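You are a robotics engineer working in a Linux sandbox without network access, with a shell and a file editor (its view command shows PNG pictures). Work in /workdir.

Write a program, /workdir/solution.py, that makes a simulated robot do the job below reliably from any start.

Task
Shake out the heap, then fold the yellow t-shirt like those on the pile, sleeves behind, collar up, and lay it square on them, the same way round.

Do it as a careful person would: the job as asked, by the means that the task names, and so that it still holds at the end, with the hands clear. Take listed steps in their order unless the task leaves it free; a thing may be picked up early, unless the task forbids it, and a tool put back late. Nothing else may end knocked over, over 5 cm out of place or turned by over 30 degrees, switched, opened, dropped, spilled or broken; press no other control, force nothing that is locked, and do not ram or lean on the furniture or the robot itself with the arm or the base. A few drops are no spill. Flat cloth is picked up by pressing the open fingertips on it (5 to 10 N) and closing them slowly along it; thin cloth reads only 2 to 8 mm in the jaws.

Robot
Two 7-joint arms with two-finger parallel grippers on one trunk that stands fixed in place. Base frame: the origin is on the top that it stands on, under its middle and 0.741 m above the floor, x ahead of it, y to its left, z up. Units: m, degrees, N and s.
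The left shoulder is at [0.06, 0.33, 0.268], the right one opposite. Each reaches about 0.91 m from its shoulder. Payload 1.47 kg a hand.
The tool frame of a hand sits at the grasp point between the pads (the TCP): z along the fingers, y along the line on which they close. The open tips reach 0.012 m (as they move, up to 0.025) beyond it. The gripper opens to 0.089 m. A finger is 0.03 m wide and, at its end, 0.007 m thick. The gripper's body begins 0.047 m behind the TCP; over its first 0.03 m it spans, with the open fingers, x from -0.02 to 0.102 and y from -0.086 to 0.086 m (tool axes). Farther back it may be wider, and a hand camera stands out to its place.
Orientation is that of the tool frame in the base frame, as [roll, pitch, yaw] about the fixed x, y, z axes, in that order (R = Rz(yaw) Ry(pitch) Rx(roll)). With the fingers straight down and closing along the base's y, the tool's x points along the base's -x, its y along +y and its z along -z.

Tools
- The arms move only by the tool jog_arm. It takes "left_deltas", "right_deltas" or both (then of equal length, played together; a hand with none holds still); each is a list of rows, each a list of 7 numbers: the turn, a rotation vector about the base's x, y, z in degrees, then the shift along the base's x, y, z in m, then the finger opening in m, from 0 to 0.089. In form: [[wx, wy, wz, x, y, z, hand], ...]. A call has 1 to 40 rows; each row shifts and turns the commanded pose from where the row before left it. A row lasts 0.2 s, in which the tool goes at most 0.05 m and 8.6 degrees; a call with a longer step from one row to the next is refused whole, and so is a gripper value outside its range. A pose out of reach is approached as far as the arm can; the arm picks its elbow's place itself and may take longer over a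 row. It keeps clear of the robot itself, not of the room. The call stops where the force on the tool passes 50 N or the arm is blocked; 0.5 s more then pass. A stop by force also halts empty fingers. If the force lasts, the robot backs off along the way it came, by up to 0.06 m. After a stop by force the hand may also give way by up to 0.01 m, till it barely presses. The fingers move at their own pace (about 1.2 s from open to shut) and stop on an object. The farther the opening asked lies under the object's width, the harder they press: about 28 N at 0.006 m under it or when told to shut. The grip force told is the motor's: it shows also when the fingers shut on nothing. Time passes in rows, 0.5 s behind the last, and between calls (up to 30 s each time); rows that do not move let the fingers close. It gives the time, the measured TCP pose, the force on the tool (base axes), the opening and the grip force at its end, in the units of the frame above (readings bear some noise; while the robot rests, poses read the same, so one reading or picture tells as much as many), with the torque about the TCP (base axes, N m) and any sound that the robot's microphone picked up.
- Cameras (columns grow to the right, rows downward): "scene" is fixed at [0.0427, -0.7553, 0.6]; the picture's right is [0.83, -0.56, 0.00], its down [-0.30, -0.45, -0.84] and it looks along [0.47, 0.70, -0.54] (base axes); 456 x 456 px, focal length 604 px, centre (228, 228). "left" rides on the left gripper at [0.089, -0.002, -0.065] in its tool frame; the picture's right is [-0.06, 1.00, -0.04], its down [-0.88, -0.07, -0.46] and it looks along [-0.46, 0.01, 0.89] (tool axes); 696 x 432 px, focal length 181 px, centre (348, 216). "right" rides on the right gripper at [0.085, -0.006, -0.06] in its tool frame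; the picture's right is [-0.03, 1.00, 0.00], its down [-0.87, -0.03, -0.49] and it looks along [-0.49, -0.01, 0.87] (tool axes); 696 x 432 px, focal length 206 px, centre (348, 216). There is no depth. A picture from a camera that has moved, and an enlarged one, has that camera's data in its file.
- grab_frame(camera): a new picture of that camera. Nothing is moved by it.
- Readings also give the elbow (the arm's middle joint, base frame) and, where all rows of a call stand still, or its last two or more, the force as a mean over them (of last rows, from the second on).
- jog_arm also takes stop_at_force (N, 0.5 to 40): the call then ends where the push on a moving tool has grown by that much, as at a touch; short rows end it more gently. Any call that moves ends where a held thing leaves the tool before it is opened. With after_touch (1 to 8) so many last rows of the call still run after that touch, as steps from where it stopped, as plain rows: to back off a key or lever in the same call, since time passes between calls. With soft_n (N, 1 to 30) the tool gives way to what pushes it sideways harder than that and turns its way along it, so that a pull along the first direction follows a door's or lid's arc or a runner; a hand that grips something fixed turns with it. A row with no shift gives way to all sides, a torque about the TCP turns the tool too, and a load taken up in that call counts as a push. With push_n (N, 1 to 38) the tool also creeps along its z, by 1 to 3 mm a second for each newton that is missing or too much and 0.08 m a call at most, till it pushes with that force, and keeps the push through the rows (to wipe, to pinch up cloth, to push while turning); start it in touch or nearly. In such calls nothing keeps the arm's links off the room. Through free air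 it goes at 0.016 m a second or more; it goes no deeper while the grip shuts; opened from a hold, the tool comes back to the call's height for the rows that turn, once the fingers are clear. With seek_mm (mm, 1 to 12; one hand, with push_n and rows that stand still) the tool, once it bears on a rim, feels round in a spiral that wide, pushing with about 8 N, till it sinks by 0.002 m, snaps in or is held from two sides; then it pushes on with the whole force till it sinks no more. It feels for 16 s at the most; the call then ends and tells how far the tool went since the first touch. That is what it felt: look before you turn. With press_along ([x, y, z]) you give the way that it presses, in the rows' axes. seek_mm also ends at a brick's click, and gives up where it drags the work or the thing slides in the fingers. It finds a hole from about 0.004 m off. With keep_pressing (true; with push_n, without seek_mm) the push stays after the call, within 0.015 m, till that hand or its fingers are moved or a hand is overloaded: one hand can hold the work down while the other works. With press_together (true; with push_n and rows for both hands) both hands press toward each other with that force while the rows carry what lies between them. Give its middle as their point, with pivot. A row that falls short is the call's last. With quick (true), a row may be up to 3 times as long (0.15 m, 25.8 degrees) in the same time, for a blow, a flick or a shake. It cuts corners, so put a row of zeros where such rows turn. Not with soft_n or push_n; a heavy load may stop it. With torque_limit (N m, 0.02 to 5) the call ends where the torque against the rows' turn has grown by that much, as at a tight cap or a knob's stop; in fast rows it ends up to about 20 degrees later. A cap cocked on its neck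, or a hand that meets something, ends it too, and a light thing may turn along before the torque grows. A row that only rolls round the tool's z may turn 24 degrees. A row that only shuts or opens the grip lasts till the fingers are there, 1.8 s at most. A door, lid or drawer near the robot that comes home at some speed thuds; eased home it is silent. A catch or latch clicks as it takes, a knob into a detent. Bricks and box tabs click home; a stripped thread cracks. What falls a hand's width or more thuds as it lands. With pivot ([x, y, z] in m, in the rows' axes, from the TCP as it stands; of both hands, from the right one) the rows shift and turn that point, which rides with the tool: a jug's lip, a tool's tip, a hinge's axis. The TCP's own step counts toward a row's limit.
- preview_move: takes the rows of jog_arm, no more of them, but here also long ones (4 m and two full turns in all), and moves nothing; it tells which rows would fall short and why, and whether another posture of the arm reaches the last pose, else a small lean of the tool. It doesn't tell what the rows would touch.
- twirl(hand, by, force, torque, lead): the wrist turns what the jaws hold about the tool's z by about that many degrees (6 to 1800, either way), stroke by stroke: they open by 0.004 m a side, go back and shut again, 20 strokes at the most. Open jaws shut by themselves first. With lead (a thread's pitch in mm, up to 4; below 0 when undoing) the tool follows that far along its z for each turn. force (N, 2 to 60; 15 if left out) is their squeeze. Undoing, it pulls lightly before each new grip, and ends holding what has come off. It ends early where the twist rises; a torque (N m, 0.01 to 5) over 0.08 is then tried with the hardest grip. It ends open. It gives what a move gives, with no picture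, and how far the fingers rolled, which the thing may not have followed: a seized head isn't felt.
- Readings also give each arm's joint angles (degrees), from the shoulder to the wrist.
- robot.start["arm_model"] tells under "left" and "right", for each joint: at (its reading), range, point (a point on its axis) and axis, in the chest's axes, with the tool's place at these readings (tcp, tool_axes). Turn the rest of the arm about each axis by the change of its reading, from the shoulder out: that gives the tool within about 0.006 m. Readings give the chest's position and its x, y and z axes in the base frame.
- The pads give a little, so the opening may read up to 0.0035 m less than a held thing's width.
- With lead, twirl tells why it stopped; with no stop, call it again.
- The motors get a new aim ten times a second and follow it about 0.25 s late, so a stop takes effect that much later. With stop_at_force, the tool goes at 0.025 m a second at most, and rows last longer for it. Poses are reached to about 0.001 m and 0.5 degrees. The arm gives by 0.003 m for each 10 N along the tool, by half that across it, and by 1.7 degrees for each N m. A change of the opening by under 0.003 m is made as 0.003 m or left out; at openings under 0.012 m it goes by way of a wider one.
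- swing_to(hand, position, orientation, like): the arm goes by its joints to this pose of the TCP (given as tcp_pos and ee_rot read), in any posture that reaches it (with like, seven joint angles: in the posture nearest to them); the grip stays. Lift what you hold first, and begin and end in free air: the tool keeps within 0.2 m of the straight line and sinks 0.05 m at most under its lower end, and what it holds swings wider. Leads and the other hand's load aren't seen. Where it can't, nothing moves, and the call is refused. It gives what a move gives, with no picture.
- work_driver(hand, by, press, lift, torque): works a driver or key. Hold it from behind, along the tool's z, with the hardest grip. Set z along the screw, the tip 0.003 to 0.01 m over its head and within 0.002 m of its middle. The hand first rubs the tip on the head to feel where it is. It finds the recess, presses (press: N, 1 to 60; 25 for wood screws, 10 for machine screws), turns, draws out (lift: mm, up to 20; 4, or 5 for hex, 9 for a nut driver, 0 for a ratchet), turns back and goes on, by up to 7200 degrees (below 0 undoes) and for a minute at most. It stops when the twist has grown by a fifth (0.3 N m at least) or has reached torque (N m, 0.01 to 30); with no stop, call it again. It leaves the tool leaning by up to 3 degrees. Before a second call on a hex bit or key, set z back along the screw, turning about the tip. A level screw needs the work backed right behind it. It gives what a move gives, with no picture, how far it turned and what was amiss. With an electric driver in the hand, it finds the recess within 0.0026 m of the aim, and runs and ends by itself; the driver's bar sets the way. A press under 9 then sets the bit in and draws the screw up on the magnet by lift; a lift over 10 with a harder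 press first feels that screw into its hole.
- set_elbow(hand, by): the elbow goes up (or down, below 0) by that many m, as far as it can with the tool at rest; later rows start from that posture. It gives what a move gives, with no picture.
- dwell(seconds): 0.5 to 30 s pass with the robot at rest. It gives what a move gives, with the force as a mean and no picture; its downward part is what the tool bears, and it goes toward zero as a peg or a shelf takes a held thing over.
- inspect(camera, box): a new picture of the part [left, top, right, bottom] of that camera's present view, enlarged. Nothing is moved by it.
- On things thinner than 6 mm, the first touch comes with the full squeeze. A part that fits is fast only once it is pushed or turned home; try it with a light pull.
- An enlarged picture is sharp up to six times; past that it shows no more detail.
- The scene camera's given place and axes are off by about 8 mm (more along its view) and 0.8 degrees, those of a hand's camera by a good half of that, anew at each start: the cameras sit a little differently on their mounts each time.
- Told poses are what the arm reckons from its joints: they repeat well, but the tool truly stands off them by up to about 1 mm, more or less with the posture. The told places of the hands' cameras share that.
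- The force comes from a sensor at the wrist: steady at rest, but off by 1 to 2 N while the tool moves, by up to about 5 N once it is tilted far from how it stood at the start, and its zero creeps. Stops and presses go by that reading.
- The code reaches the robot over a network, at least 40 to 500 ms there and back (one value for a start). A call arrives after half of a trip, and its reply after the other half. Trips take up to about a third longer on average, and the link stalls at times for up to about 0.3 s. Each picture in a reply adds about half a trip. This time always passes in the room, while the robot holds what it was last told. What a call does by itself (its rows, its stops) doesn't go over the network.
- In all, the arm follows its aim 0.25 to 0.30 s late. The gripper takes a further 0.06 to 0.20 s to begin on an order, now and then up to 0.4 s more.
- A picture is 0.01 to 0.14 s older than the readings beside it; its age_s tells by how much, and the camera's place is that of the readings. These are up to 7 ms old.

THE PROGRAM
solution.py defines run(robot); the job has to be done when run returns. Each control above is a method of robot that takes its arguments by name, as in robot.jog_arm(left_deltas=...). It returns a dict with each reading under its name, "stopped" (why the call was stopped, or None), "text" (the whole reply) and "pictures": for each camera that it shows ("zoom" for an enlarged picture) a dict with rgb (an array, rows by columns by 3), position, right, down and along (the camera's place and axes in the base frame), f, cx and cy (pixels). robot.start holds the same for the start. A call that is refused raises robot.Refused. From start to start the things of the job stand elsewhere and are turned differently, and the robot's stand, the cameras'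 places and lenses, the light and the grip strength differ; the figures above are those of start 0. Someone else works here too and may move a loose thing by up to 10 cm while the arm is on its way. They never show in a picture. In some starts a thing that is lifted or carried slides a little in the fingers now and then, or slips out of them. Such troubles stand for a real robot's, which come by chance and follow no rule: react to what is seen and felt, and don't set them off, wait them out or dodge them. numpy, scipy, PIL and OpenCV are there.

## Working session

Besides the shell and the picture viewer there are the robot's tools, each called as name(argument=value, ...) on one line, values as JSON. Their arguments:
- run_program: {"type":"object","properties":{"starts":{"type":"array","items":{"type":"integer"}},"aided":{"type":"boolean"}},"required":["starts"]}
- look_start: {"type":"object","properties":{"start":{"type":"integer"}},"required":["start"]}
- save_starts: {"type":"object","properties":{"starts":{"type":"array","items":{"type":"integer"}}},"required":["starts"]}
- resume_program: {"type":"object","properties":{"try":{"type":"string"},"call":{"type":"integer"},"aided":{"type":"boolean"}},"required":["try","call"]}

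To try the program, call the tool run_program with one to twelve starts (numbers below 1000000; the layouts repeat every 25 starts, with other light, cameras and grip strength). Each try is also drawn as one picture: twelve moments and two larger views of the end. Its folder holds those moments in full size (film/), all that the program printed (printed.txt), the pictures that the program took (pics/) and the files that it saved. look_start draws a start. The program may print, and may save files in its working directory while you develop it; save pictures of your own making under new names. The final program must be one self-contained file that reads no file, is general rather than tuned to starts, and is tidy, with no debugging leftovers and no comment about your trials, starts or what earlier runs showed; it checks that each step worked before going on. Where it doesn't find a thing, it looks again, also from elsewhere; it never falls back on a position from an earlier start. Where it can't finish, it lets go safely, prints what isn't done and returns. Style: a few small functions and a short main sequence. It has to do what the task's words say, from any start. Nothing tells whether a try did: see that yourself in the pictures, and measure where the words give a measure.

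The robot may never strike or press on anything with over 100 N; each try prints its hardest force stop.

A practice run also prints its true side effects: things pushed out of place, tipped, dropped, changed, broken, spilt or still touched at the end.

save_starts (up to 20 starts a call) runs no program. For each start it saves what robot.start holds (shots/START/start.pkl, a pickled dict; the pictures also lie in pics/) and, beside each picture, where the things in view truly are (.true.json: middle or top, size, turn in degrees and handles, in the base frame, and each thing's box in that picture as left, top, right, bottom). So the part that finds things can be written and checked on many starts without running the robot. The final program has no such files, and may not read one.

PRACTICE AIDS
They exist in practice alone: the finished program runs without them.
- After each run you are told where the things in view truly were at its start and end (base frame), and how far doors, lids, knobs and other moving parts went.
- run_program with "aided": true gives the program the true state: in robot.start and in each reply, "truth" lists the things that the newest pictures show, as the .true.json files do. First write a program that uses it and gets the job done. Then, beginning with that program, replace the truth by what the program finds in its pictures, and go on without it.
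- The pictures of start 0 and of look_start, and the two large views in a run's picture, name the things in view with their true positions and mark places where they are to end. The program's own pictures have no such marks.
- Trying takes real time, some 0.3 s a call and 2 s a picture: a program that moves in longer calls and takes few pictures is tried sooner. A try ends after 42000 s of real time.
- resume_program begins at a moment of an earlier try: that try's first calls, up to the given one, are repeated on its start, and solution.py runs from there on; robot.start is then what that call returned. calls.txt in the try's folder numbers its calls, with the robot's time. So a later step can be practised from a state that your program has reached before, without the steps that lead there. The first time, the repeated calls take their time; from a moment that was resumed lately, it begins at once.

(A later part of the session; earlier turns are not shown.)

```bash
mkdir -p /workdir/dev; cd /workdir; cat > dev/u.py <<'E'
import numpy as np, cv2, pickle, json
def proj(p, P):
    d=np.asarray(P,float)-p['position']; z=d@np.asarray(p['along'])
    return np.stack([p['cx']+p['f']*(d@np.asarray(p['right']))/z, p['cy']+p['f']*(d@np.asarray(p['down']))/z],-1), z
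def ortho(p,z0=0,xr=(-0.3,0.9),yr=(-0.9,0.6),res=0.004):
    xs=np.arange(xr[1],xr[0],-res); ys=np.arange(yr[1],yr[0],-res)
    X,Y=np.meshgrid(xs,ys,indexing='ij')
    uv,z=proj(p,np.stack([X,Y,np.full_like(X,z0)],-1))
    uv[z<=0.01]=-100
    uv=(uv-0.5).astype(np.float32)
    im=cv2.remap(p['rgb'],uv[...,0],uv[...,1],cv2.INTER_LINEAR)
    h,w=p['rgb'].shape[:2]
    ok=(uv[...,0]>=0)&(uv[...,0]<=w-1)&(uv[...,1]>=0)&(uv[...,1]<=h-1)
    return im,ok
def truth(i):
    T={}
    for c in ['scene','right','left']:
        for t in json.load(open(f'/workdir/shots/{i}/pics/000_{c}.true.json'))['things']:
            T[(t['name'],tuple(t['centre']))]=t
    return list(T.values())
E
python3 -c "
import sys; sys.path.insert(0,'dev')
from u import *
print(cv2.__version__, np.__version__)
ims=[]
for i in range(28):
    d=pickle.load(open(f'shots/{i}/start.pkl','rb'))
    o=None
    for c in ['scene','right','left']:
        im,ok=ortho(d['pictures'][c],res=0.005)
        if o is None: o=im
        else: o[ok]=im[ok]
    for y in (0.33,-0.33): cv2.circle(o,(int((0.6-y)/.005),int((0.9-0.06)/.005)),12,(255,0,255),1)
    cv2.putText(o,str(i),(5,20),0,0.7,(255,255,255),2)
    ims.append(o)
    T=truth(i)
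    s=[t for t in T if t['name'].startswith('yellow')][0]
    v=np.array(s['neck'])-s['centre']
    print(i,s['centre'],round(np.degrees(np.arctan2(v[1],v[0]))),np.round(np.linalg.norm(np.array(s['own_corners'])-s['centre'],axis=1),3),round(s['top_z']-s['centre'][2],3),[(t['centre'],t['yaw'],t['size']) for t in T if 'yaw' in t][:1], d['pictures']['scene']['position'],d['pictures']['scene']['f'],d['pictures']['left']['f'],d['pictures']['right']['f'], set(t['name'] for t in T)-{'yellow t-shirt','folded t-shirt'})
W=np.vstack([np.hstack(ims[k*7:k*7+7]) for k in range(4)])
cv2.imwrite('/tmp/a.png',W[...,::-1])
"
```

```text
4.12.0 2.3.5
0 [0.414, -0.262, 0.031] -59 [0.085 0.032 0.115 0.099] 0.079 [([0.213, 0.15, 0.03], 113.0, [0.189, 0.229, 0.021])] [ 0.0427 -0.7553  0.6   ] 604.2 181.1 205.7 set()
1 [0.461, -0.301, 0.022] -81 [0.085 0.031 0.115 0.099] 0.079 [([0.29, 0.132, 0.021], 107.0, [0.189, 0.229, 0.021])] [ 0.8125 -0.3946  0.7252] 519.0 184.9 183.3 set()
2 [0.257, -0.275, 0.031] -87 [0.085 0.031 0.115 0.099] 0.079 [([0.385, 0.188, 0.031], 115.0, [0.189, 0.229, 0.021])] [ 1.0613 -0.4148  0.9497] 626.4 185.7 216.9 set()
3 [0.478, -0.181, 0.03] -45 [0.085 0.031 0.114 0.099] 0.08 [] [ 0.8863 -0.1109  0.7453] 498.6 195.2 181.7 set()
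4 [0.39, -0.269, 0.023] -61 [0.085 0.031 0.114 0.099] 0.079 [([0.215, 0.068, 0.022], 102.0, [0.189, 0.229, 0.021])] [ 0.8652 -0.2813  0.7829] 476.8 176.2 191.9 set()
5 [0.397, -0.376, 0.024] -60 [0.085 0.031 0.114 0.099] 0.08 [([0.252, 0.111, 0.024], 159.0, [0.189, 0.229, 0.021])] [ 0.7434 -0.94    0.9653] 626.4 193.1 207.9 set()
6 [0.31, -0.425, 0.024] -106 [0.085 0.032 0.115 0.1  ] 0.079 [([0.44, 0.112, 0.023], 64.0, [0.189, 0.229, 0.021])] [ 0.8149 -0.0812  0.633 ] 550.9 220.8 191.9 set()
7 [0.558, -0.257, 0.025] -62 [0.085 0.031 0.115 0.098] 0.08 [([0.323, 0.069, 0.025], 153.0, [0.189, 0.229, 0.021])] [ 0.8095 -0.1133  0.7516] 518.9 199.5 202.3 set()
8 [0.55, -0.364, 0.025] -60 [0.085 0.031 0.115 0.099] 0.079 [([0.277, 0.059, 0.024], 112.0, [0.189, 0.229, 0.021])] [0.7338 0.0978 0.7578] 626.4 209.5 181.8 set()
9 [0.579, -0.291, 0.027] -73 [0.085 0.032 0.115 0.099] 0.079 [([0.349, 0.19, 0.026], 122.0, [0.189, 0.229, 0.021])] [ 1.0383 -0.4491  0.5436] 517.4 219.4 219.2 set()
10 [0.53, -0.305, 0.03] -55 [0.085 0.032 0.115 0.099] 0.079 [([0.276, 0.118, 0.029], 117.0, [0.189, 0.229, 0.021])] [ 0.6441 -0.7338  0.6742] 611.0 212.9 188.4 set()
11 [0.522, -0.235, 0.023] -66 [0.085 0.031 0.115 0.099] 0.079 [([0.224, 0.203, 0.022], 138.0, [0.189, 0.229, 0.021])] [-0.0699 -0.6619  0.5412] 626.4 193.7 188.5 set()
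12 [0.508, -0.228, 0.025] -42 [0.084 0.031 0.114 0.1  ] 0.08 [([0.258, 0.159, 0.025], 150.0, [0.189, 0.229, 0.021])] [0.7934 0.0928 0.6008] 585.1 222.9 201.7 set()
13 [0.421, -0.149, 0.027] -51 [0.085 0.031 0.115 0.099] 0.079 [([0.256, 0.253, 0.026], 136.0, [0.189, 0.229, 0.021])] [ 0.9247 -0.2714  0.7278] 500.4 203.5 187.6 set()
14 [0.281, 0.401, 0.024] 23 [0.085 0.031 0.115 0.1  ] 0.08 [] [0.8808 0.4657 0.6396] 540.5 220.5 200.5 set()
15 [0.613, -0.244, 0.029] -77 [0.084 0.031 0.115 0.099] 0.079 [([0.288, 0.174, 0.028], 113.0, [0.189, 0.229, 0.021])] [ 0.8749 -0.366   0.73  ] 544.3 204.4 195.2 set()
16 [0.344, -0.306, 0.03] -49 [0.085 0.031 0.114 0.099] 0.08 [([0.167, 0.18, 0.03], 142.0, [0.189, 0.229, 0.021])] [ 1.1768 -0.2505  0.9021] 626.4 209.0 183.0 set()
17 [0.503, -0.272, 0.022] -37 [0.085 0.031 0.115 0.099] 0.079 [([0.314, 0.13, 0.021], 130.0, [0.189, 0.229, 0.021])] [0.8876 0.0245 0.6131] 596.2 220.5 178.2 set()
18 [0.437, -0.33, 0.027] -44 [0.085 0.032 0.114 0.1  ] 0.079 [([0.226, 0.092, 0.026], 133.0, [0.189, 0.229, 0.021])] [ 1.1355 -0.4788  0.9295] 626.4 202.0 188.7 set()
19 [0.529, -0.239, 0.028] -83 [0.085 0.032 0.115 0.099] 0.079 [([0.305, 0.181, 0.027], 126.0, [0.189, 0.229, 0.021])] [ 0.9555 -0.1185  0.6223] 517.0 185.3 221.1 set()
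20 [0.368, -0.19, 0.027] -116 [0.085 0.032 0.114 0.099] 0.079 [([0.483, 0.164, 0.026], 85.0, [0.189, 0.229, 0.021])] [ 0.8514 -0.0674  0.6522] 626.4 207.4 222.1 set()
21 [0.497, -0.346, 0.03] -56 [0.085 0.032 0.114 0.099] 0.079 [([0.258, 0.081, 0.029], 140.0, [0.189, 0.229, 0.021])] [ 0.8043 -0.4508  0.7667] 517.9 200.0 222.2 set()
22 [0.288, -0.361, 0.03] -109 [0.085 0.031 0.115 0.1  ] 0.079 [([0.504, 0.136, 0.029], 63.0, [0.189, 0.229, 0.021])] [ 0.7549 -0.4936  0.6252] 575.3 213.6 208.3 set()
23 [0.58, -0.266, 0.026] -60 [0.085 0.031 0.115 0.099] 0.079 [([0.337, 0.098, 0.025], 140.0, [0.189, 0.229, 0.021])] [0.8174 0.0819 0.6315] 602.1 183.5 214.4 set()
24 [0.521, -0.175, 0.028] -38 [0.084 0.031 0.114 0.1  ] 0.079 [([0.263, 0.234, 0.027], 142.0, [0.189, 0.229, 0.021])] [ 0.7149 -0.6411  0.7317] 626.4 179.0 176.1 set()
25 [0.414, -0.262, 0.031] -59 [0.085 0.032 0.115 0.099] 0.079 [([0.213, 0.15, 0.03], 113.0, [0.189, 0.229, 0.021])] [ 1.0901 -0.4662  0.9263] 626.4 192.5 197.0 set()
26 [0.461, -0.301, 0.022] -81 [0.085 0.031 0.115 0.099] 0.079 [([0.29, 0.132, 0.021], 107.0, [0.189, 0.229, 0.021])] [ 0.8941 -0.436   0.5628] 584.1 197.0 214.5 set()
27 [0.257, -0.275, 0.031] -87 [0.085 0.031 0.115 0.099] 0.079 [([0.385, 0.188, 0.031], 115.0, [0.189, 0.229, 0.021])] [ 0.7983 -0.123   0.6877] 543.0 220.7 205.2 set()
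```

View /tmp/a.png

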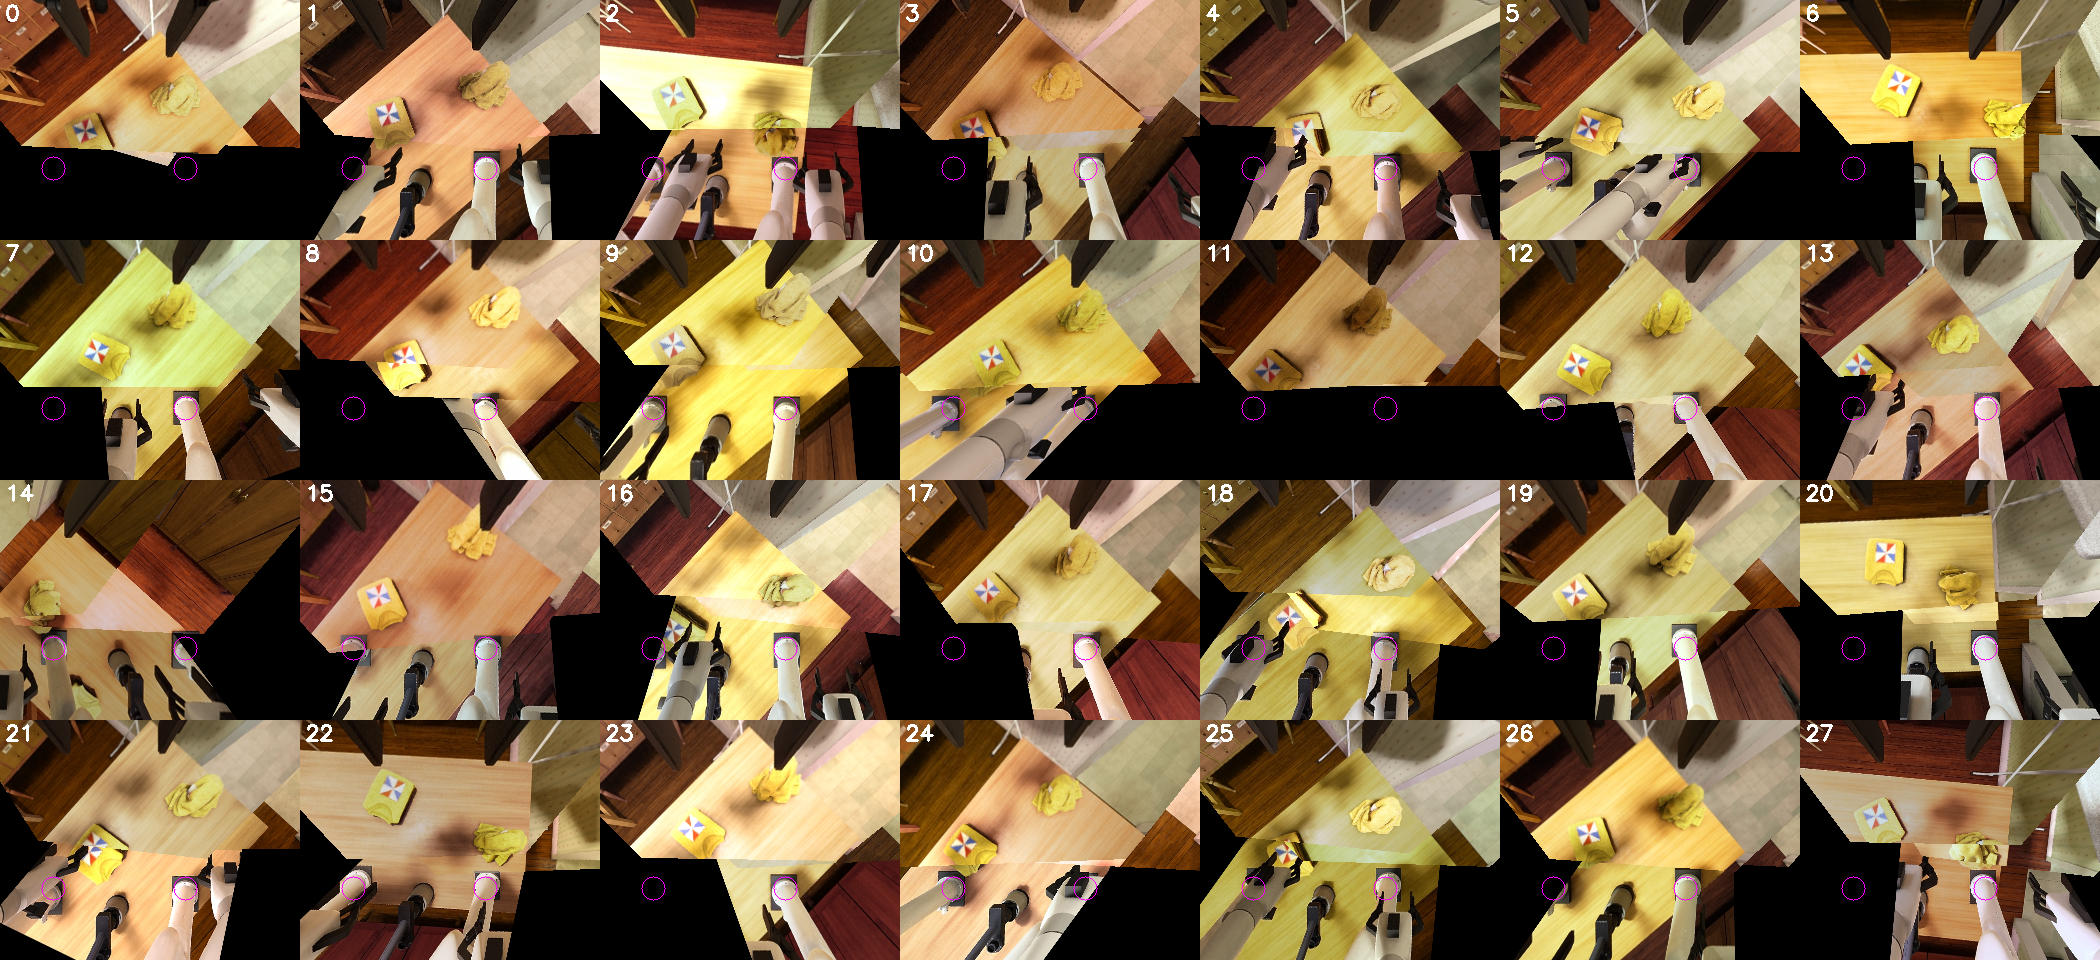

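```bash
cd /workdir; cat > dev/base.py <<'E'
import time, pickle
import numpy as np, cv2
from scipy.spatial.transform import Rotation as Rot

HANDS = ("left", "right")
OPEN = 0.089

def down(yaw=0.0, tilt=0.0, roll=0.0):
    """Fingers down, camera behind them when looking along yaw; tilt>0 swings the fingers forward (along yaw)."""
    return Rot.from_euler("z", yaw, degrees=True) * Rot.from_euler("y", -tilt, degrees=True) * Rot.from_euler("x", roll, degrees=True) * Rot.from_euler("y", 180, degrees=True)

class Arms:
    def __init__(s, robot):
        s.robot = robot
        s.take(robot.start)
        s.grip = {h: (0.0 if s.r[h + "_width"] < 0.02 else min(OPEN, s.r[h + "_width"])) for h in HANDS}
    def take(s, r):
        s.r = r
        s.pos = {h: np.array(r[h + "_tcp_pos"]) for h in HANDS}
        s.rot = {h: Rot.from_euler("xyz", r[h + "_ee_rot"], degrees=True) for h in HANDS}
        return r
    def jog(s, rows, **kw):
        t0 = time.time()
        r = s.take(s.robot.jog_arm(**{h + "_deltas": np.asarray(v, float).tolist() for h, v in rows.items()}, **kw))
        print("jog %d rows %.1fs t=%.1f" % (len(list(rows.values())[0]), time.time() - t0, r["t"]), r["stopped"], *[(h[0], r[h + "_tcp_pos"], r[h + "_wrist_force"], r[h + "_width"]) for h in rows])
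        return r
    def move(s, step=0.045, turn=8.0, **kw):
        goals = {h: kw.pop(h) for h in HANDS if h in kw}
        d = {}
        for h, g in goals.items():
            p, R = g[0], g[1]
            if len(g) > 2: s.grip[h] = g[2]
            d[h] = np.r_[(R * s.rot[h].inv()).as_rotvec(degrees=True) if R is not None else np.zeros(3), np.array(p) - s.pos[h]]
        n = int(max(1, *[np.ceil(max(np.linalg.norm(v[:3]) / turn, np.linalg.norm(v[3:]) / step)) for v in d.values()]))
        for k in range(0, n, 40):
            r = s.jog({h: [np.r_[v / n, s.grip[h]]] * min(40, n - k) for h, v in d.items()}, **kw)
            if r["stopped"]: break
        return r
    def hand(s, n=1, **kw):
        g = {h: kw.pop(h) for h in HANDS if h in kw}
        s.grip.update(g)
        return s.jog({h: [[0] * 6 + [w]] * n for h, w in g.items()}, **kw)
    def pic(s, cam, name, box=None):
        t0 = time.time()
        r = s.robot.grab_frame(camera=cam) if box is None else s.robot.inspect(camera=cam, box=box)
        p = r["pictures"][cam if box is None else "zoom"]
        pickle.dump((p, r.get("truth")), open(name + ".pkl", "wb"))
        print("pic", name, p["rgb"].shape, p["f"], p["cx"], p["cy"], "%.1fs" % (time.time() - t0), [t for t in r.get("truth") or [] if "neck" in t])
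        return p
E
cat dev/base.py > solution.py; cat >> solution.py <<'E'

def run(robot):
    import os
    print(os.getcwd(), [a for a in dir(robot) if not a.startswith('_')])
    A = Arms(robot)
    r = A.move(left=([0.35, 0.15, 0.55], down(-20, -28)), right=([0.42, -0.3, 0.55], down(0, -28)))
    print(r["text"], r.keys(), r["pictures"].keys())
    A.pic("left", "a"); A.pic("right", "b"); A.pic("right", "c", [248, 154, 448, 278]); A.pic("right", "d", [288, 186, 408, 306])
    A.move(right=([0.414, -0.262, 0.2], down(0)), left=([0.3, 0.25, 0.4], down(-75, 40)))
    A.move(right=([0.414, -0.262, 0.075], down(0)))
    A.hand(right=0.0)
    A.move(right=([0.414, -0.262, 0.55], down(0)))
    A.pic("left", "e"); A.pic("scene", "f")
E
```

```text
(no output)
```

run_program(starts=[0], aided=true)

```text
start 0: the program ran to its end; ended at 15 s after 11 calls; force stops 0; side effects: child tee is still touched; picture: runs/004_start0/film.png
truly, at the start (base frame, m): yellow t-shirt middle [0.414, -0.262, 0.031], its own corners (two of the hem, then the upper outer ends) [[0.353, -0.211, 0.0], [0.411, -0.255, 0.0], [0.382, -0.368, 0.0], [0.426, -0.169, 0.0]], the middle of its top edge [0.459, -0.336, 0.004], 20% lying open; folded t-shirt middle [0.213, 0.15, 0.03], turned 113.0 degrees; folded t-shirt middle [0.212, 0.159, 0.009], turned 110.0 degrees
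truly, at the end (base frame, m): yellow t-shirt middle [0.414, -0.255, 0.426], its own corners (two of the hem, then the upper outer ends) [[0.336, -0.265, 0.385], [0.39, -0.266, 0.433], [0.505, -0.278, 0.295], [0.33, -0.229, 0.29]], the middle of its top edge [0.448, -0.228, 0.309], 12% lying open
 0.11, 'own_corners': [[0.353, -0.211, 0.0], [0.411, -0.255, 0.0], [0.382, -0.368, 0.0], [0.426, -0.169, 0.0]], 'lies_open': 0.2, 'neck': [0.459, -0.336, 0.004]}]
pic b (432, 696, 3) 205.7 348.0 216.0 0.6s [{'name': 'yellow t-shirt', 'centre': [0.414, -0.262, 0.031], 'corners': [[0.368, -0.381, 0.007], [0.456, -0.362, 0.0], [0.43, -0.141, 0.002], [0.375, -0.156, 0.002]], 'top_z': 0.11, 'own_corners': [[0.353, -0.211, 0.0], [0.411, -0.255, 0.0], [0.382, -0.368, 0.0], [0.426, -0.169, 0.0]], 'lies_open': 0.2, 'neck': [0.459, -0.336, 0.004]}]
pic c (432, 696, 3) 715.9 348.0 216.0 0.5s [{'name': 'yellow t-shirt', 'centre': [0.414, -0.262, 0.031], 'corners': [[0.368, -0.381, 0.007], [0.456, -0.362, 0.0], [0.43, -0.141, 0.002], [0.375, -0.156, 0.002]], 'top_z': 0.11, 'own_corners': [[0.353, -0.211, 0.0], [0.411, -0.255, 0.0], [0.382, -0.368, 0.0], [0.426, -0.169, 0.0]], 'lies_open': 0.2, 'neck': [0.459, -0.336, 0.004]}]
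pic d (432, 696, 3) 740.6 348.0 108.0 0.5s [{'name': 'yellow t-shirt', 'centre': [0.414, -0.262, 0.031], 'corners': [[0.368, -0.381, 0.007], [0.456, -0.362, 0.0], [0.43, -0.141, 0.002], [0.375, -0.156, 0.002]], 'top_z': 0.11, 'own_corners': [[0.353, -0.211, 0.0], [0.411, -0.255, 0.0], [0.382, -0.368, 0.0], [0.426, -0.169, 0.0]], 'lies_open': 0.2, 'neck': [0.459, -0.336, 0.004]}]
jog 11 rows 1.2s t=5.8 None ('l', [0.3444, 0.1545, 0.5172], [0.1, 0.3, -0.3], 0.0888) ('r', [0.4144, -0.3087, 0.4679], [-0.4, 0.2, -0.3], 0.0888)
jog 9 rows 5.0s t=8.4 None ('r', [0.415, -0.2629, 0.0754], [-0.5, 0.7, 0.2], 0.0888)
jog 1 rows 29.9s t=11.6 None ('r', [0.4149, -0.2628, 0.0758], [-0.1, 0.0, 0.1], 0.0068)
jog 11 rows 37.9s t=14.6 None ('r', [0.4143, -0.2611, 0.5496], [0.0, 0.0, -0.6], 0.0068)
pic e (432, 696, 3) 181.1 348.0 216.0 2.2s [{'name': 'yellow t-shirt', 'centre': [0.414, -0.254, 0.426], 'corners': [[0.344, -0.316, 0.444], [0.51, -0.286, 0.301], [0.469, -0.223, 0.321], [0.304, -0.235, 0.381]], 'top_z': 0.57, 'own_corners': [[0.336, -0.262, 0.385], [0.391, -0.265, 0.433], [0.503, -0.274, 0.294], [0.332, -0.228, 0.29]], 'lies_open': 0.12, 'neck': [0.447, -0.225, 0.31]}]
pic f (456, 456, 3) 604.2 228.0 228.0 2.9s [{'name': 'yellow t-shirt', 'centre': [0.415, -0.256, 0.426], 'corners': [[0.336, -0.31, 0.441], [0.514, -0.293, 0.303], [0.465, -0.221, 0.332], [0.304, -0.236, 0.381]], 'top_z': 0.57, 'own_corners': [[0.337, -0.267, 0.385], [0.391, -0.266, 0.433], [0.507, -0.282, 0.296], [0.333, -0.234, 0.289]], 'lies_open': 0.12, 'neck': [0.45, -0.229, 0.309]}]
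```

```bash
cd /workdir; ls -R runs/004_start0; cut -c1-220 runs/004_start0/printed.txt; cat runs/004_start0/calls.txt | cut -c1-200
```

```text
runs/004_start0:
a.pkl
b.pkl
c.pkl
calls.txt
d.pkl
e.pkl
f.pkl
film
film.png
pics
printed.txt
solution.py

runs/004_start0/film:
00_0s.png
01_0s.png
02_6s.png
03_6s.png
04_6s.png
05_12s.png
06_12s.png
07_15s.png
08_15s.png
09_15s.png
10_15s.png
11_15s.png

runs/004_start0/pics:
000_left.json
000_left.png
000_right.json
000_right.png
000_scene.json
000_scene.png
002_left.json
002_left.png
003_right.json
003_right.png
004_zoom.json
004_zoom.png
005_zoom.json
005_zoom.png
012_left.json
012_left.png
013_scene.json
013_scene.png
/workdir/runs/004_start0 ['Refused', 'start']
jog 8 rows 3.2s t=3.6 None ('l', [0.3517, 0.1398, 0.5353], [0.3, 0.3, -0.1], 0.0888) ('r', [0.4153, -0.3197, 0.5282], [0.0, 0.0, -0.2], 0.0888)
t: 3.6
left_tcp_pos: [0.3517, 0.1398, 0.5353]
left_ee_rot: [179.5, -26.2, 161.3]
left_wrist_force: [0.3, 0.3, -0.1]
left_moment: [-0.04, 0.02, 0.01]
left_width: 0.0888
left_gripper_force: 0.1
left_joint angles: [27.1, 26.3, 3.8, 23.1, 8.0, 156.1, -161.4]
left_elbow: [0.2162, 0.2459, 0.507]
left hand out of reach, approached as far as the arm can: row 8 (row 8: the arm is stretched; short by 0.018 m and 2.0 degrees)
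right_tcp_pos: [0.4153, -0.3197, 0.5282]
right_ee_rot: [179.9, -25.4, -179.8]
right_wrist_force: [0.0, 0.0, -0.2]
right_moment: [-0.01, 0.03, -0.04]
right_width: 0.0888
right_gripper_force: 0.0
right_joint angles: [9.5, 25.7, -21.3, 26.6, 9.3, 154.0, 175.5]
right_elbow: [0.2322, -0.32, 0.511]
right hand out of reach, approached as far as the arm can: row 8 (row 8: joint 7 at its end (1 is at the shoulder); short by 0.03 m and 3.0 degrees)
left joints allow a turn about the tool's z of: [0.0, -330.0]
right joints allow a turn about the tool's z of: [0.0, -360.0]
chest position: [-0.0001, 0.0, 0.2679]
chest axes: [[1.0, 0.0001, 0.0], [-0.0001, 1.0, 0.0], [0.0, 0.0, 1.0]] dict_keys(['stopped', 'text', 't', 'left_tcp_pos', 'left_ee_rot', 'left_wrist_force', 'left_moment', 'left_width', 'left_gripper_force', 'left_joint 
pic a (432, 696, 3) 181.1 348.0 216.0 0.7s [{'name': 'yellow t-shirt', 'centre': [0.414, -0.262, 0.031], 'corners': [[0.368, -0.381, 0.007], [0.456, -0.362, 0.0], [0.43, -0.141, 0.002], [0.375, -0.156, 0.002]], 'top_z': 
pic b (432, 696, 3) 205.7 348.0 216.0 0.6s [{'name': 'yellow t-shirt', 'centre': [0.414, -0.262, 0.031], 'corners': [[0.368, -0.381, 0.007], [0.456, -0.362, 0.0], [0.43, -0.141, 0.002], [0.375, -0.156, 0.002]], 'top_z': 
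pic c (432, 696, 3) 715.9 348.0 216.0 0.5s [{'name': 'yellow t-shirt', 'centre': [0.414, -0.262, 0.031], 'corners': [[0.368, -0.381, 0.007], [0.456, -0.362, 0.0], [0.43, -0.141, 0.002], [0.375, -0.156, 0.002]], 'top_z': 
pic d (432, 696, 3) 740.6 348.0 108.0 0.5s [{'name': 'yellow t-shirt', 'centre': [0.414, -0.262, 0.031], 'corners': [[0.368, -0.381, 0.007], [0.456, -0.362, 0.0], [0.43, -0.141, 0.002], [0.375, -0.156, 0.002]], 'top_z': 
jog 11 rows 1.2s t=5.8 None ('l', [0.3444, 0.1545, 0.5172], [0.1, 0.3, -0.3], 0.0888) ('r', [0.4144, -0.3087, 0.4679], [-0.4, 0.2, -0.3], 0.0888)
jog 9 rows 5.0s t=8.4 None ('r', [0.415, -0.2629, 0.0754], [-0.5, 0.7, 0.2], 0.0888)
jog 1 rows 29.9s t=11.6 None ('r', [0.4149, -0.2628, 0.0758], [-0.1, 0.0, 0.1], 0.0068)
jog 11 rows 37.9s t=14.6 None ('r', [0.4143, -0.2611, 0.5496], [0.0, 0.0, -0.6], 0.0068)
pic e (432, 696, 3) 181.1 348.0 216.0 2.2s [{'name': 'yellow t-shirt', 'centre': [0.414, -0.254, 0.426], 'corners': [[0.344, -0.316, 0.444], [0.51, -0.286, 0.301], [0.469, -0.223, 0.321], [0.304, -0.235, 0.381]], 'top_z'
pic f (456, 456, 3) 604.2 228.0 228.0 2.9s [{'name': 'yellow t-shirt', 'centre': [0.415, -0.256, 0.426], 'corners': [[0.336, -0.31, 0.441], [0.514, -0.293, 0.303], [0.465, -0.221, 0.332], [0.304, -0.236, 0.381]], 'top_z'
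1 3.6 s jog_arm
2 3.7 s grab_frame
3 4.0 s grab_frame
4 4.2 s inspect
5 4.4 s inspect
6 5.8 s jog_arm
7 8.4 s jog_arm
8 11.6 s jog_arm
9 14.6 s jog_arm
10 14.8 s grab_frame
11 15.0 s grab_frame
```

View /workdir/runs/004_start0/film.png

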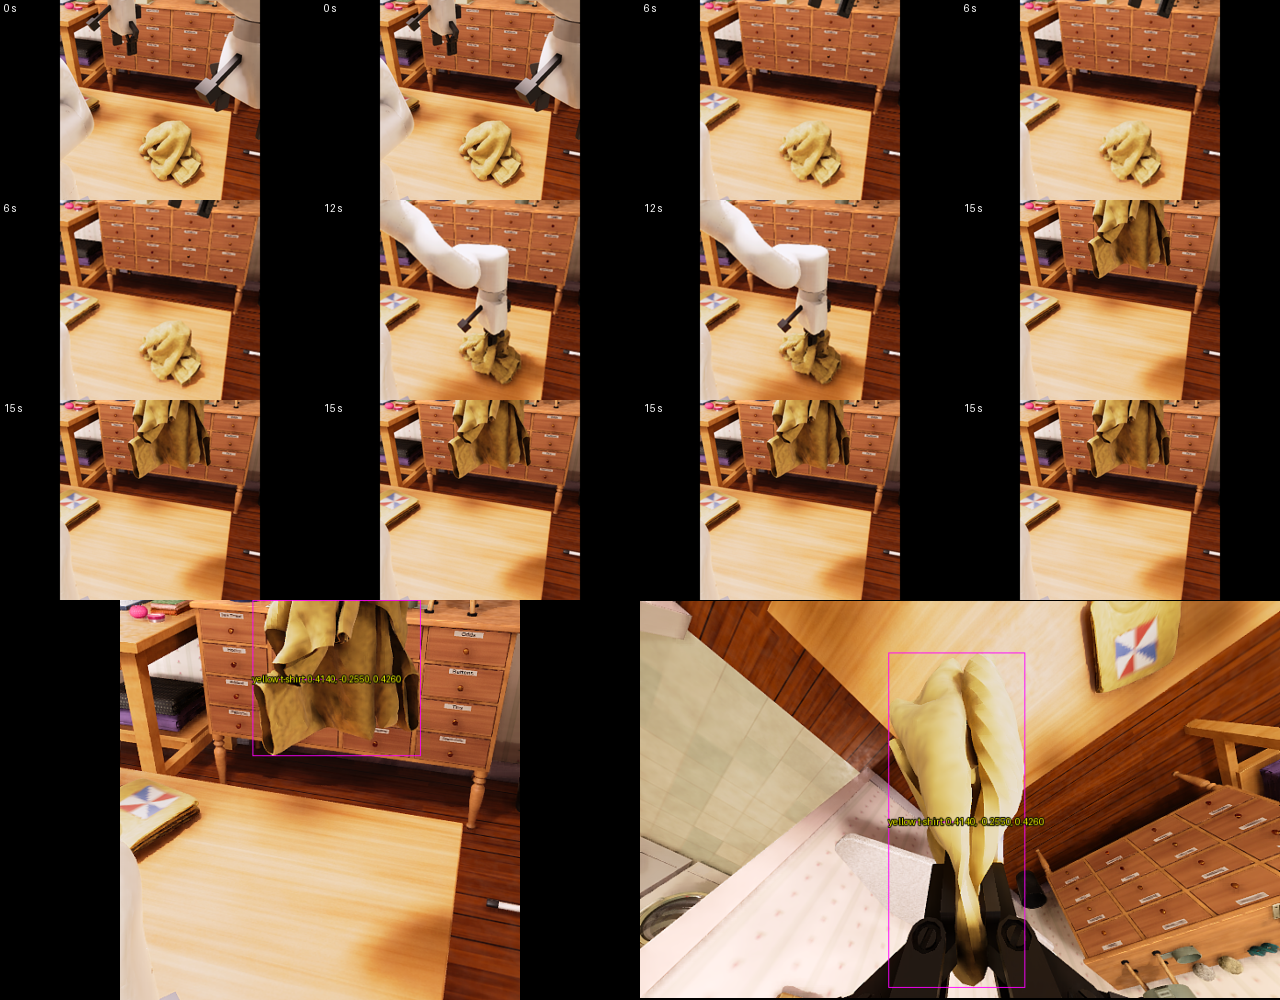

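```bash
cd /workdir; cat > dev/m.py <<'E'
import sys, cv2, numpy as np
# m.py out cols width files...
out,cols,w=sys.argv[1],int(sys.argv[2]),int(sys.argv[3])
ims=[]
for f in sys.argv[4:]:
    im=cv2.imread(f)
    if im is None: continue
    im=cv2.resize(im,(w,int(im.shape[0]*w/im.shape[1])),interpolation=cv2.INTER_AREA if w<im.shape[1] else cv2.INTER_CUBIC)
    lab='/'.join(x for x in f.replace('runs/','').replace('.png','').replace('.jpg','').split('/') if x not in('pics','film','','tmp'))
    cv2.putText(im,lab,(3,13),0,0.42,(0,0,0),3); cv2.putText(im,lab,(3,13),0,0.42,(255,255,255),1)
    ims.append(im)
rows=[]
for k in range(0,len(ims),cols):
    r=ims[k:k+cols]; h=max(i.shape[0] for i in r)
    R=np.zeros((h,w*cols,3),np.uint8)
    for j,i in enumerate(r): R[:i.shape[0],j*w:(j+1)*w]=i
    rows.append(R)
cv2.imwrite(out,np.vstack(rows))
E
python3 dev/m.py /tmp/a.png 2 696 runs/004_start0/pics/00[2-5]*.png
```

```text
(no output)
```

View /tmp/a.png

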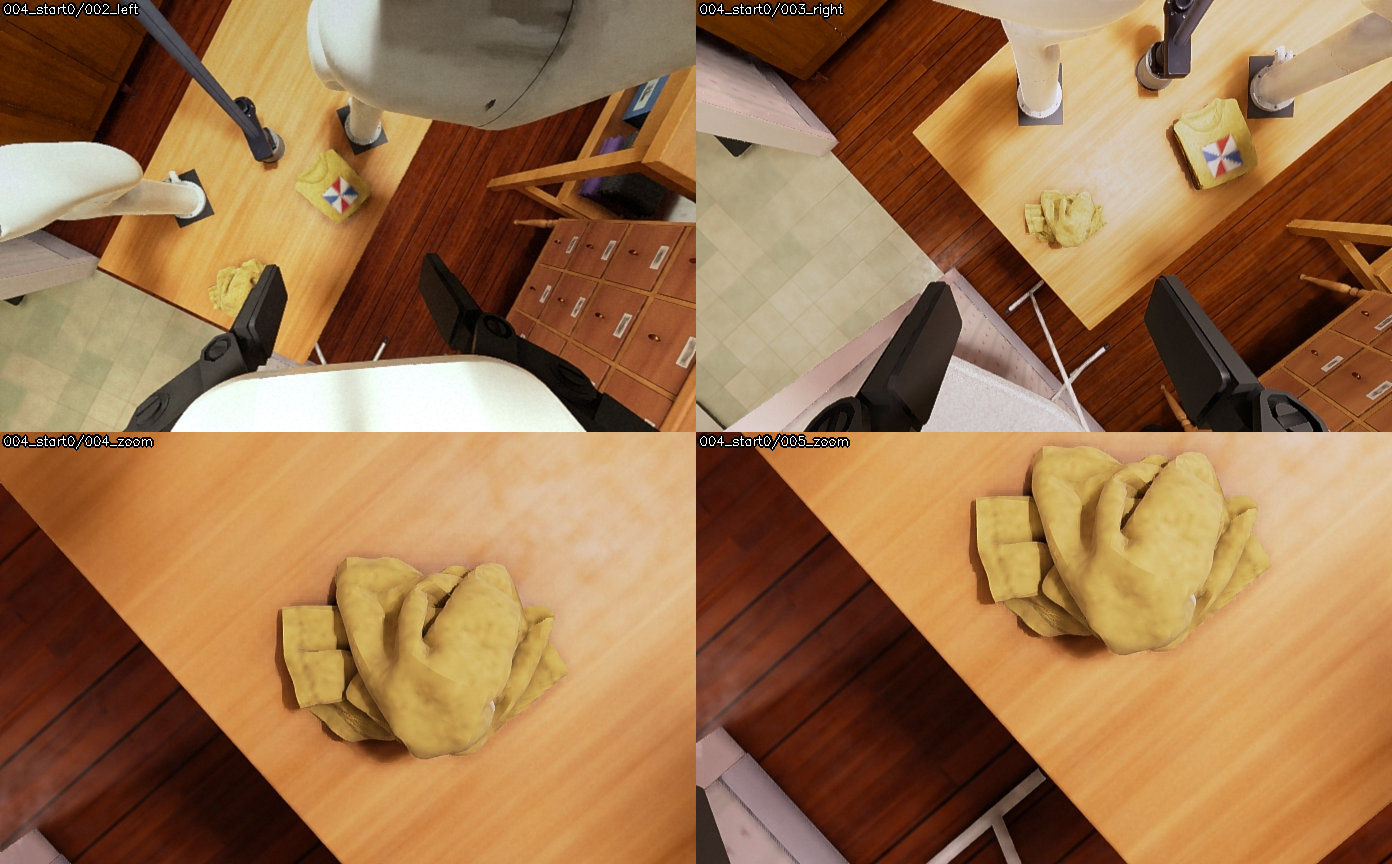

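```bash
cd /workdir; python3 -c "
import sys; sys.path.insert(0,'dev')
from u import *
p,T=pickle.load(open('runs/004_start0/c.pkl','rb'))
res=0.0004
im,ok=ortho(p,0.005,(0.28,0.56),(-0.42,-0.1),res)
s=[t for t in T if 'neck' in t][0]
for i,c in enumerate(s['own_corners']+[s['neck']]):
    q=(int((-0.1-c[1])/res),int((0.56-c[0])/res)); cv2.circle(im,q,5,(255,0,0),2); cv2.putText(im,str(i),q,0,0.7,(0,0,255),2)
for x in np.arange(0.3,0.56,0.02):
  for y in np.arange(-0.4,-0.1,0.02):
    cv2.circle(im,(int((-0.1-y)/res),int((0.56-x)/res)),1,(0,0,0),-1)
cv2.imwrite('/tmp/a.png',im[...,::-1])
"
```

```text
(no output)
```

View /tmp/a.png

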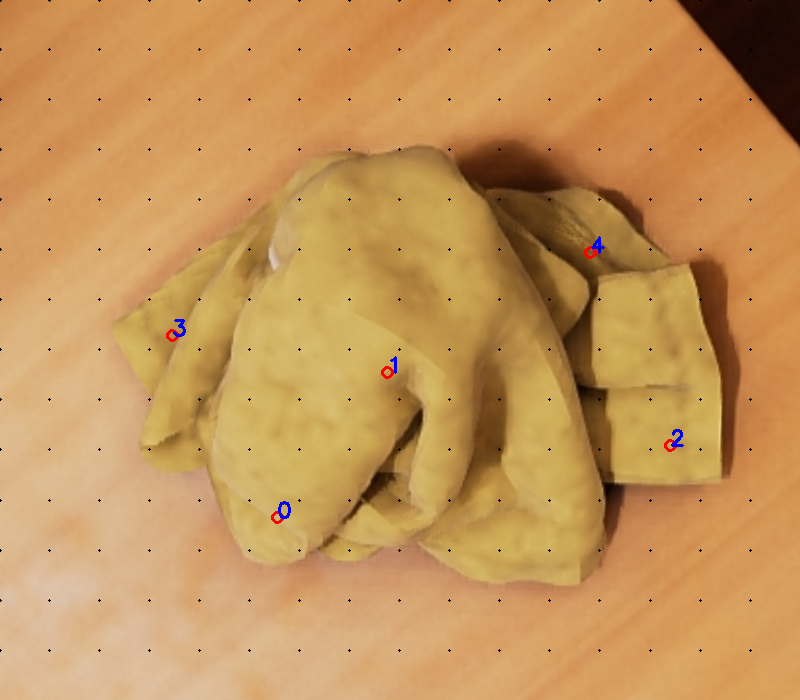

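```bash
cd /workdir; cat > dev/base.py <<'E'
import time, pickle, os
import numpy as np, cv2
from scipy.spatial.transform import Rotation as Rot

HANDS = ("left", "right")
BASE = {"left": np.array([0.06, 0.33]), "right": np.array([0.06, -0.33])}
OPEN = 0.089
START = int(os.getcwd().split("start")[-1].split("_")[0]) if "start" in os.getcwd() else -1

def wrap(a): return (a + 180) % 360 - 180
def bearing(v): return np.degrees(np.arctan2(v[1], v[0]))
def unit(a): return np.array([np.cos(np.radians(a)), np.sin(np.radians(a))])

def tool_rot(q):
    """q = x y z heading leanx leany opening"""
    return Rot.from_rotvec([q[5], -q[4], 0], degrees=True) * Rot.from_euler("xz", [180, q[3]], degrees=True)

def pose(hand, p, heading=None, lean=(0, 0), w=0.0):
    az = bearing(np.array(p[:2]) - BASE[hand])
    if heading is None: heading = az
    if np.isscalar(lean): lean = lean * unit(az)
    return np.r_[p, az + wrap(heading - az), lean, w]

def short(t):
    return {k: t[k] for k in ("own_corners", "neck", "lies_open", "top_z")}

class Arms:
    def __init__(s, robot):
        s.robot = robot
        s.q = {h: np.r_[np.zeros(6), 0.0 if robot.start[h + "_width"] < 0.02 else min(OPEN, robot.start[h + "_width"])] for h in HANDS}
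        s.take(robot.start)
        s.T = robot.start.get("truth")
        s.t0 = time.time()
    def take(s, r):
        s.r = r
        for h in HANDS:
            R = Rot.from_euler("xyz", r[h + "_ee_rot"], degrees=True)
            z = R.apply([0, 0, 1])
            lean = np.degrees(np.arccos(np.clip(-z[2], -1, 1))) * unit(bearing(z))
            x = (Rot.from_rotvec([lean[1], -lean[0], 0], degrees=True).inv() * R).apply([1, 0, 0])
            s.q[h] = pose(h, r[h + "_tcp_pos"], bearing(x), lean, s.q[h][6])
        return r
    def jog(s, rows, **kw):
        t0 = time.time()
        for h in rows: s.q[h][6] = rows[h][-1][6]
        r = s.take(s.robot.jog_arm(**{h + "_deltas": np.asarray(v, float).tolist() for h, v in rows.items()}, **kw))
        print("jog %d %.0fs t=%.1f" % (len(list(rows.values())[0]), time.time() - t0, r["t"]), r["stopped"] or "", *[(h[0], r[h + "_tcp_pos"], r[h + "_wrist_force"], r[h + "_width"]) for h in rows])
        for l in r["text"].split("\n"):
            if not l.startswith(("t:", "left_", "right_", "chest")) and "joints allow" not in l: print("   |", l[:200])
        return r
    def move(s, step=0.045, turn=8.0, **kw):
        """each hand: a pose or a list of poses (same count)"""
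        ways = {h: np.vstack([s.q[h], kw.pop(h)]) for h in HANDS if h in kw}
        rows = {h: [] for h in ways}
        for k in range(len(list(ways.values())[0]) - 1):
            d = {h: w[k + 1] - w[k] for h, w in ways.items()}
            n = int(max(1, *[np.ceil(max(np.linalg.norm(v[3:6]) / turn, np.linalg.norm(v[:3]) / step)) for v in d.values()]))
            while True:
                part = {}
                for h, w in ways.items():
                    Q = np.linspace(w[k], w[k + 1], n + 1)
                    part[h] = [np.r_[(tool_rot(b) * tool_rot(a).inv()).as_rotvec(degrees=True), b[:3] - a[:3], w[k + 1][6]] for a, b in zip(Q, Q[1:])]
                if max(np.linalg.norm(r[:3]) for p in part.values() for r in p) <= turn * 1.05: break
                n += 1
            for h in ways: rows[h] += part[h]
        for k in range(0, len(list(rows.values())[0]), 40):
            r = s.jog({h: v[k:k + 40] for h, v in rows.items()}, **kw)
            if r["stopped"]: break
        return r
    def fast(s, **kw):
        return s.move(step=0.11, turn=20, quick=True, **kw)
    def at(s, h, dx=0, dy=0, dz=0, w=None):
        q = s.q[h].copy(); q[:3] += [dx, dy, dz]
        if w is not None: q[6] = w
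        return q
    def pinch(s, hands, push=6, wait=4, n=4):
        return s.jog({h: [[0] * 6 + [w] for w in [s.q[h][6]] * wait + list(np.linspace(s.q[h][6], 0, n + 1)[1:])] for h in hands}, push_n=push)
    def pic(s, cam, name=None, box=None):
        r = s.robot.grab_frame(camera=cam) if box is None else s.robot.inspect(camera=cam, box=box)
        p = r["pictures"][cam if box is None else "zoom"]
        if name: pickle.dump((p, r.get("truth")), open(name + ".pkl", "wb"))
        for t in r.get("truth") or []:
            if "neck" in t:
                s.shirt = t
                print("pic", cam, name, short(t))
        return p
E
cat dev/base.py > solution.py; cat >> solution.py <<'E'

def run(robot):
    A = Arms(robot)
    print(START, time.strftime("%H:%M:%S"))
    L, R = [0.428, -0.162], [0.392, -0.366]
    if START == 25:
        A.fast(left=pose("left", L + [0.2], 75, w=0.04), right=pose("right", R + [0.2], -100, w=0.04))
        A.move(left=pose("left", L + [0.035], 75, w=0.04), right=pose("right", R + [0.04], -100, w=0.04))
        A.pinch(HANDS)
        A.pic("left"); A.pic("right")
        A.move(left=[A.at("left", dz=0.15), pose("left", [0.42, -0.04, 0.5], 80)], right=[A.at("right", dz=0.15), pose("right", [0.36, -0.44, 0.5], -100)])
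        A.pic("scene"); A.pic("left"); A.pic("right")
    if START == 50:
        A.fast(left=pose("left", [0.3, 0.3, 0.4], lean=70 * unit(-80), heading=-80, w=OPEN), right=pose("right", L + [0.2], 75, w=0.04))
        A.move(right=pose("right", L + [0.035], 75, w=0.04))
        A.pinch(["right"], n=1)
        A.move(right=pose("right", [0.4, -0.25, 0.6], 75, 30))
        A.pic("scene"); A.pic("left"); A.pic("right")
    if START == 75:
        A.fast(left=pose("left", [0.3, 0.3, 0.4], lean=70 * unit(-80), heading=-80, w=OPEN), right=pose("right", R + [0.2], -100, w=0.04))
        A.move(right=[pose("right", R + [0.024], -100, w=0.04), pose("right", R + [0.024], -100, w=0.04), pose("right", R + [0.0245], -100, w=0.03),pose("right", R + [0.025], -100, w=0.02),pose("right", R + [0.0255], -100, w=0.0),pose("right", R + [0.026], -100, w=0.0)])
        A.move(right=pose("right", [0.4, -0.25, 0.6], -100, 30))
        A.pic("scene"); A.pic("left"); A.pic("right")
    print(START, time.strftime("%H:%M:%S"))
E
```

```text
(no output)
```

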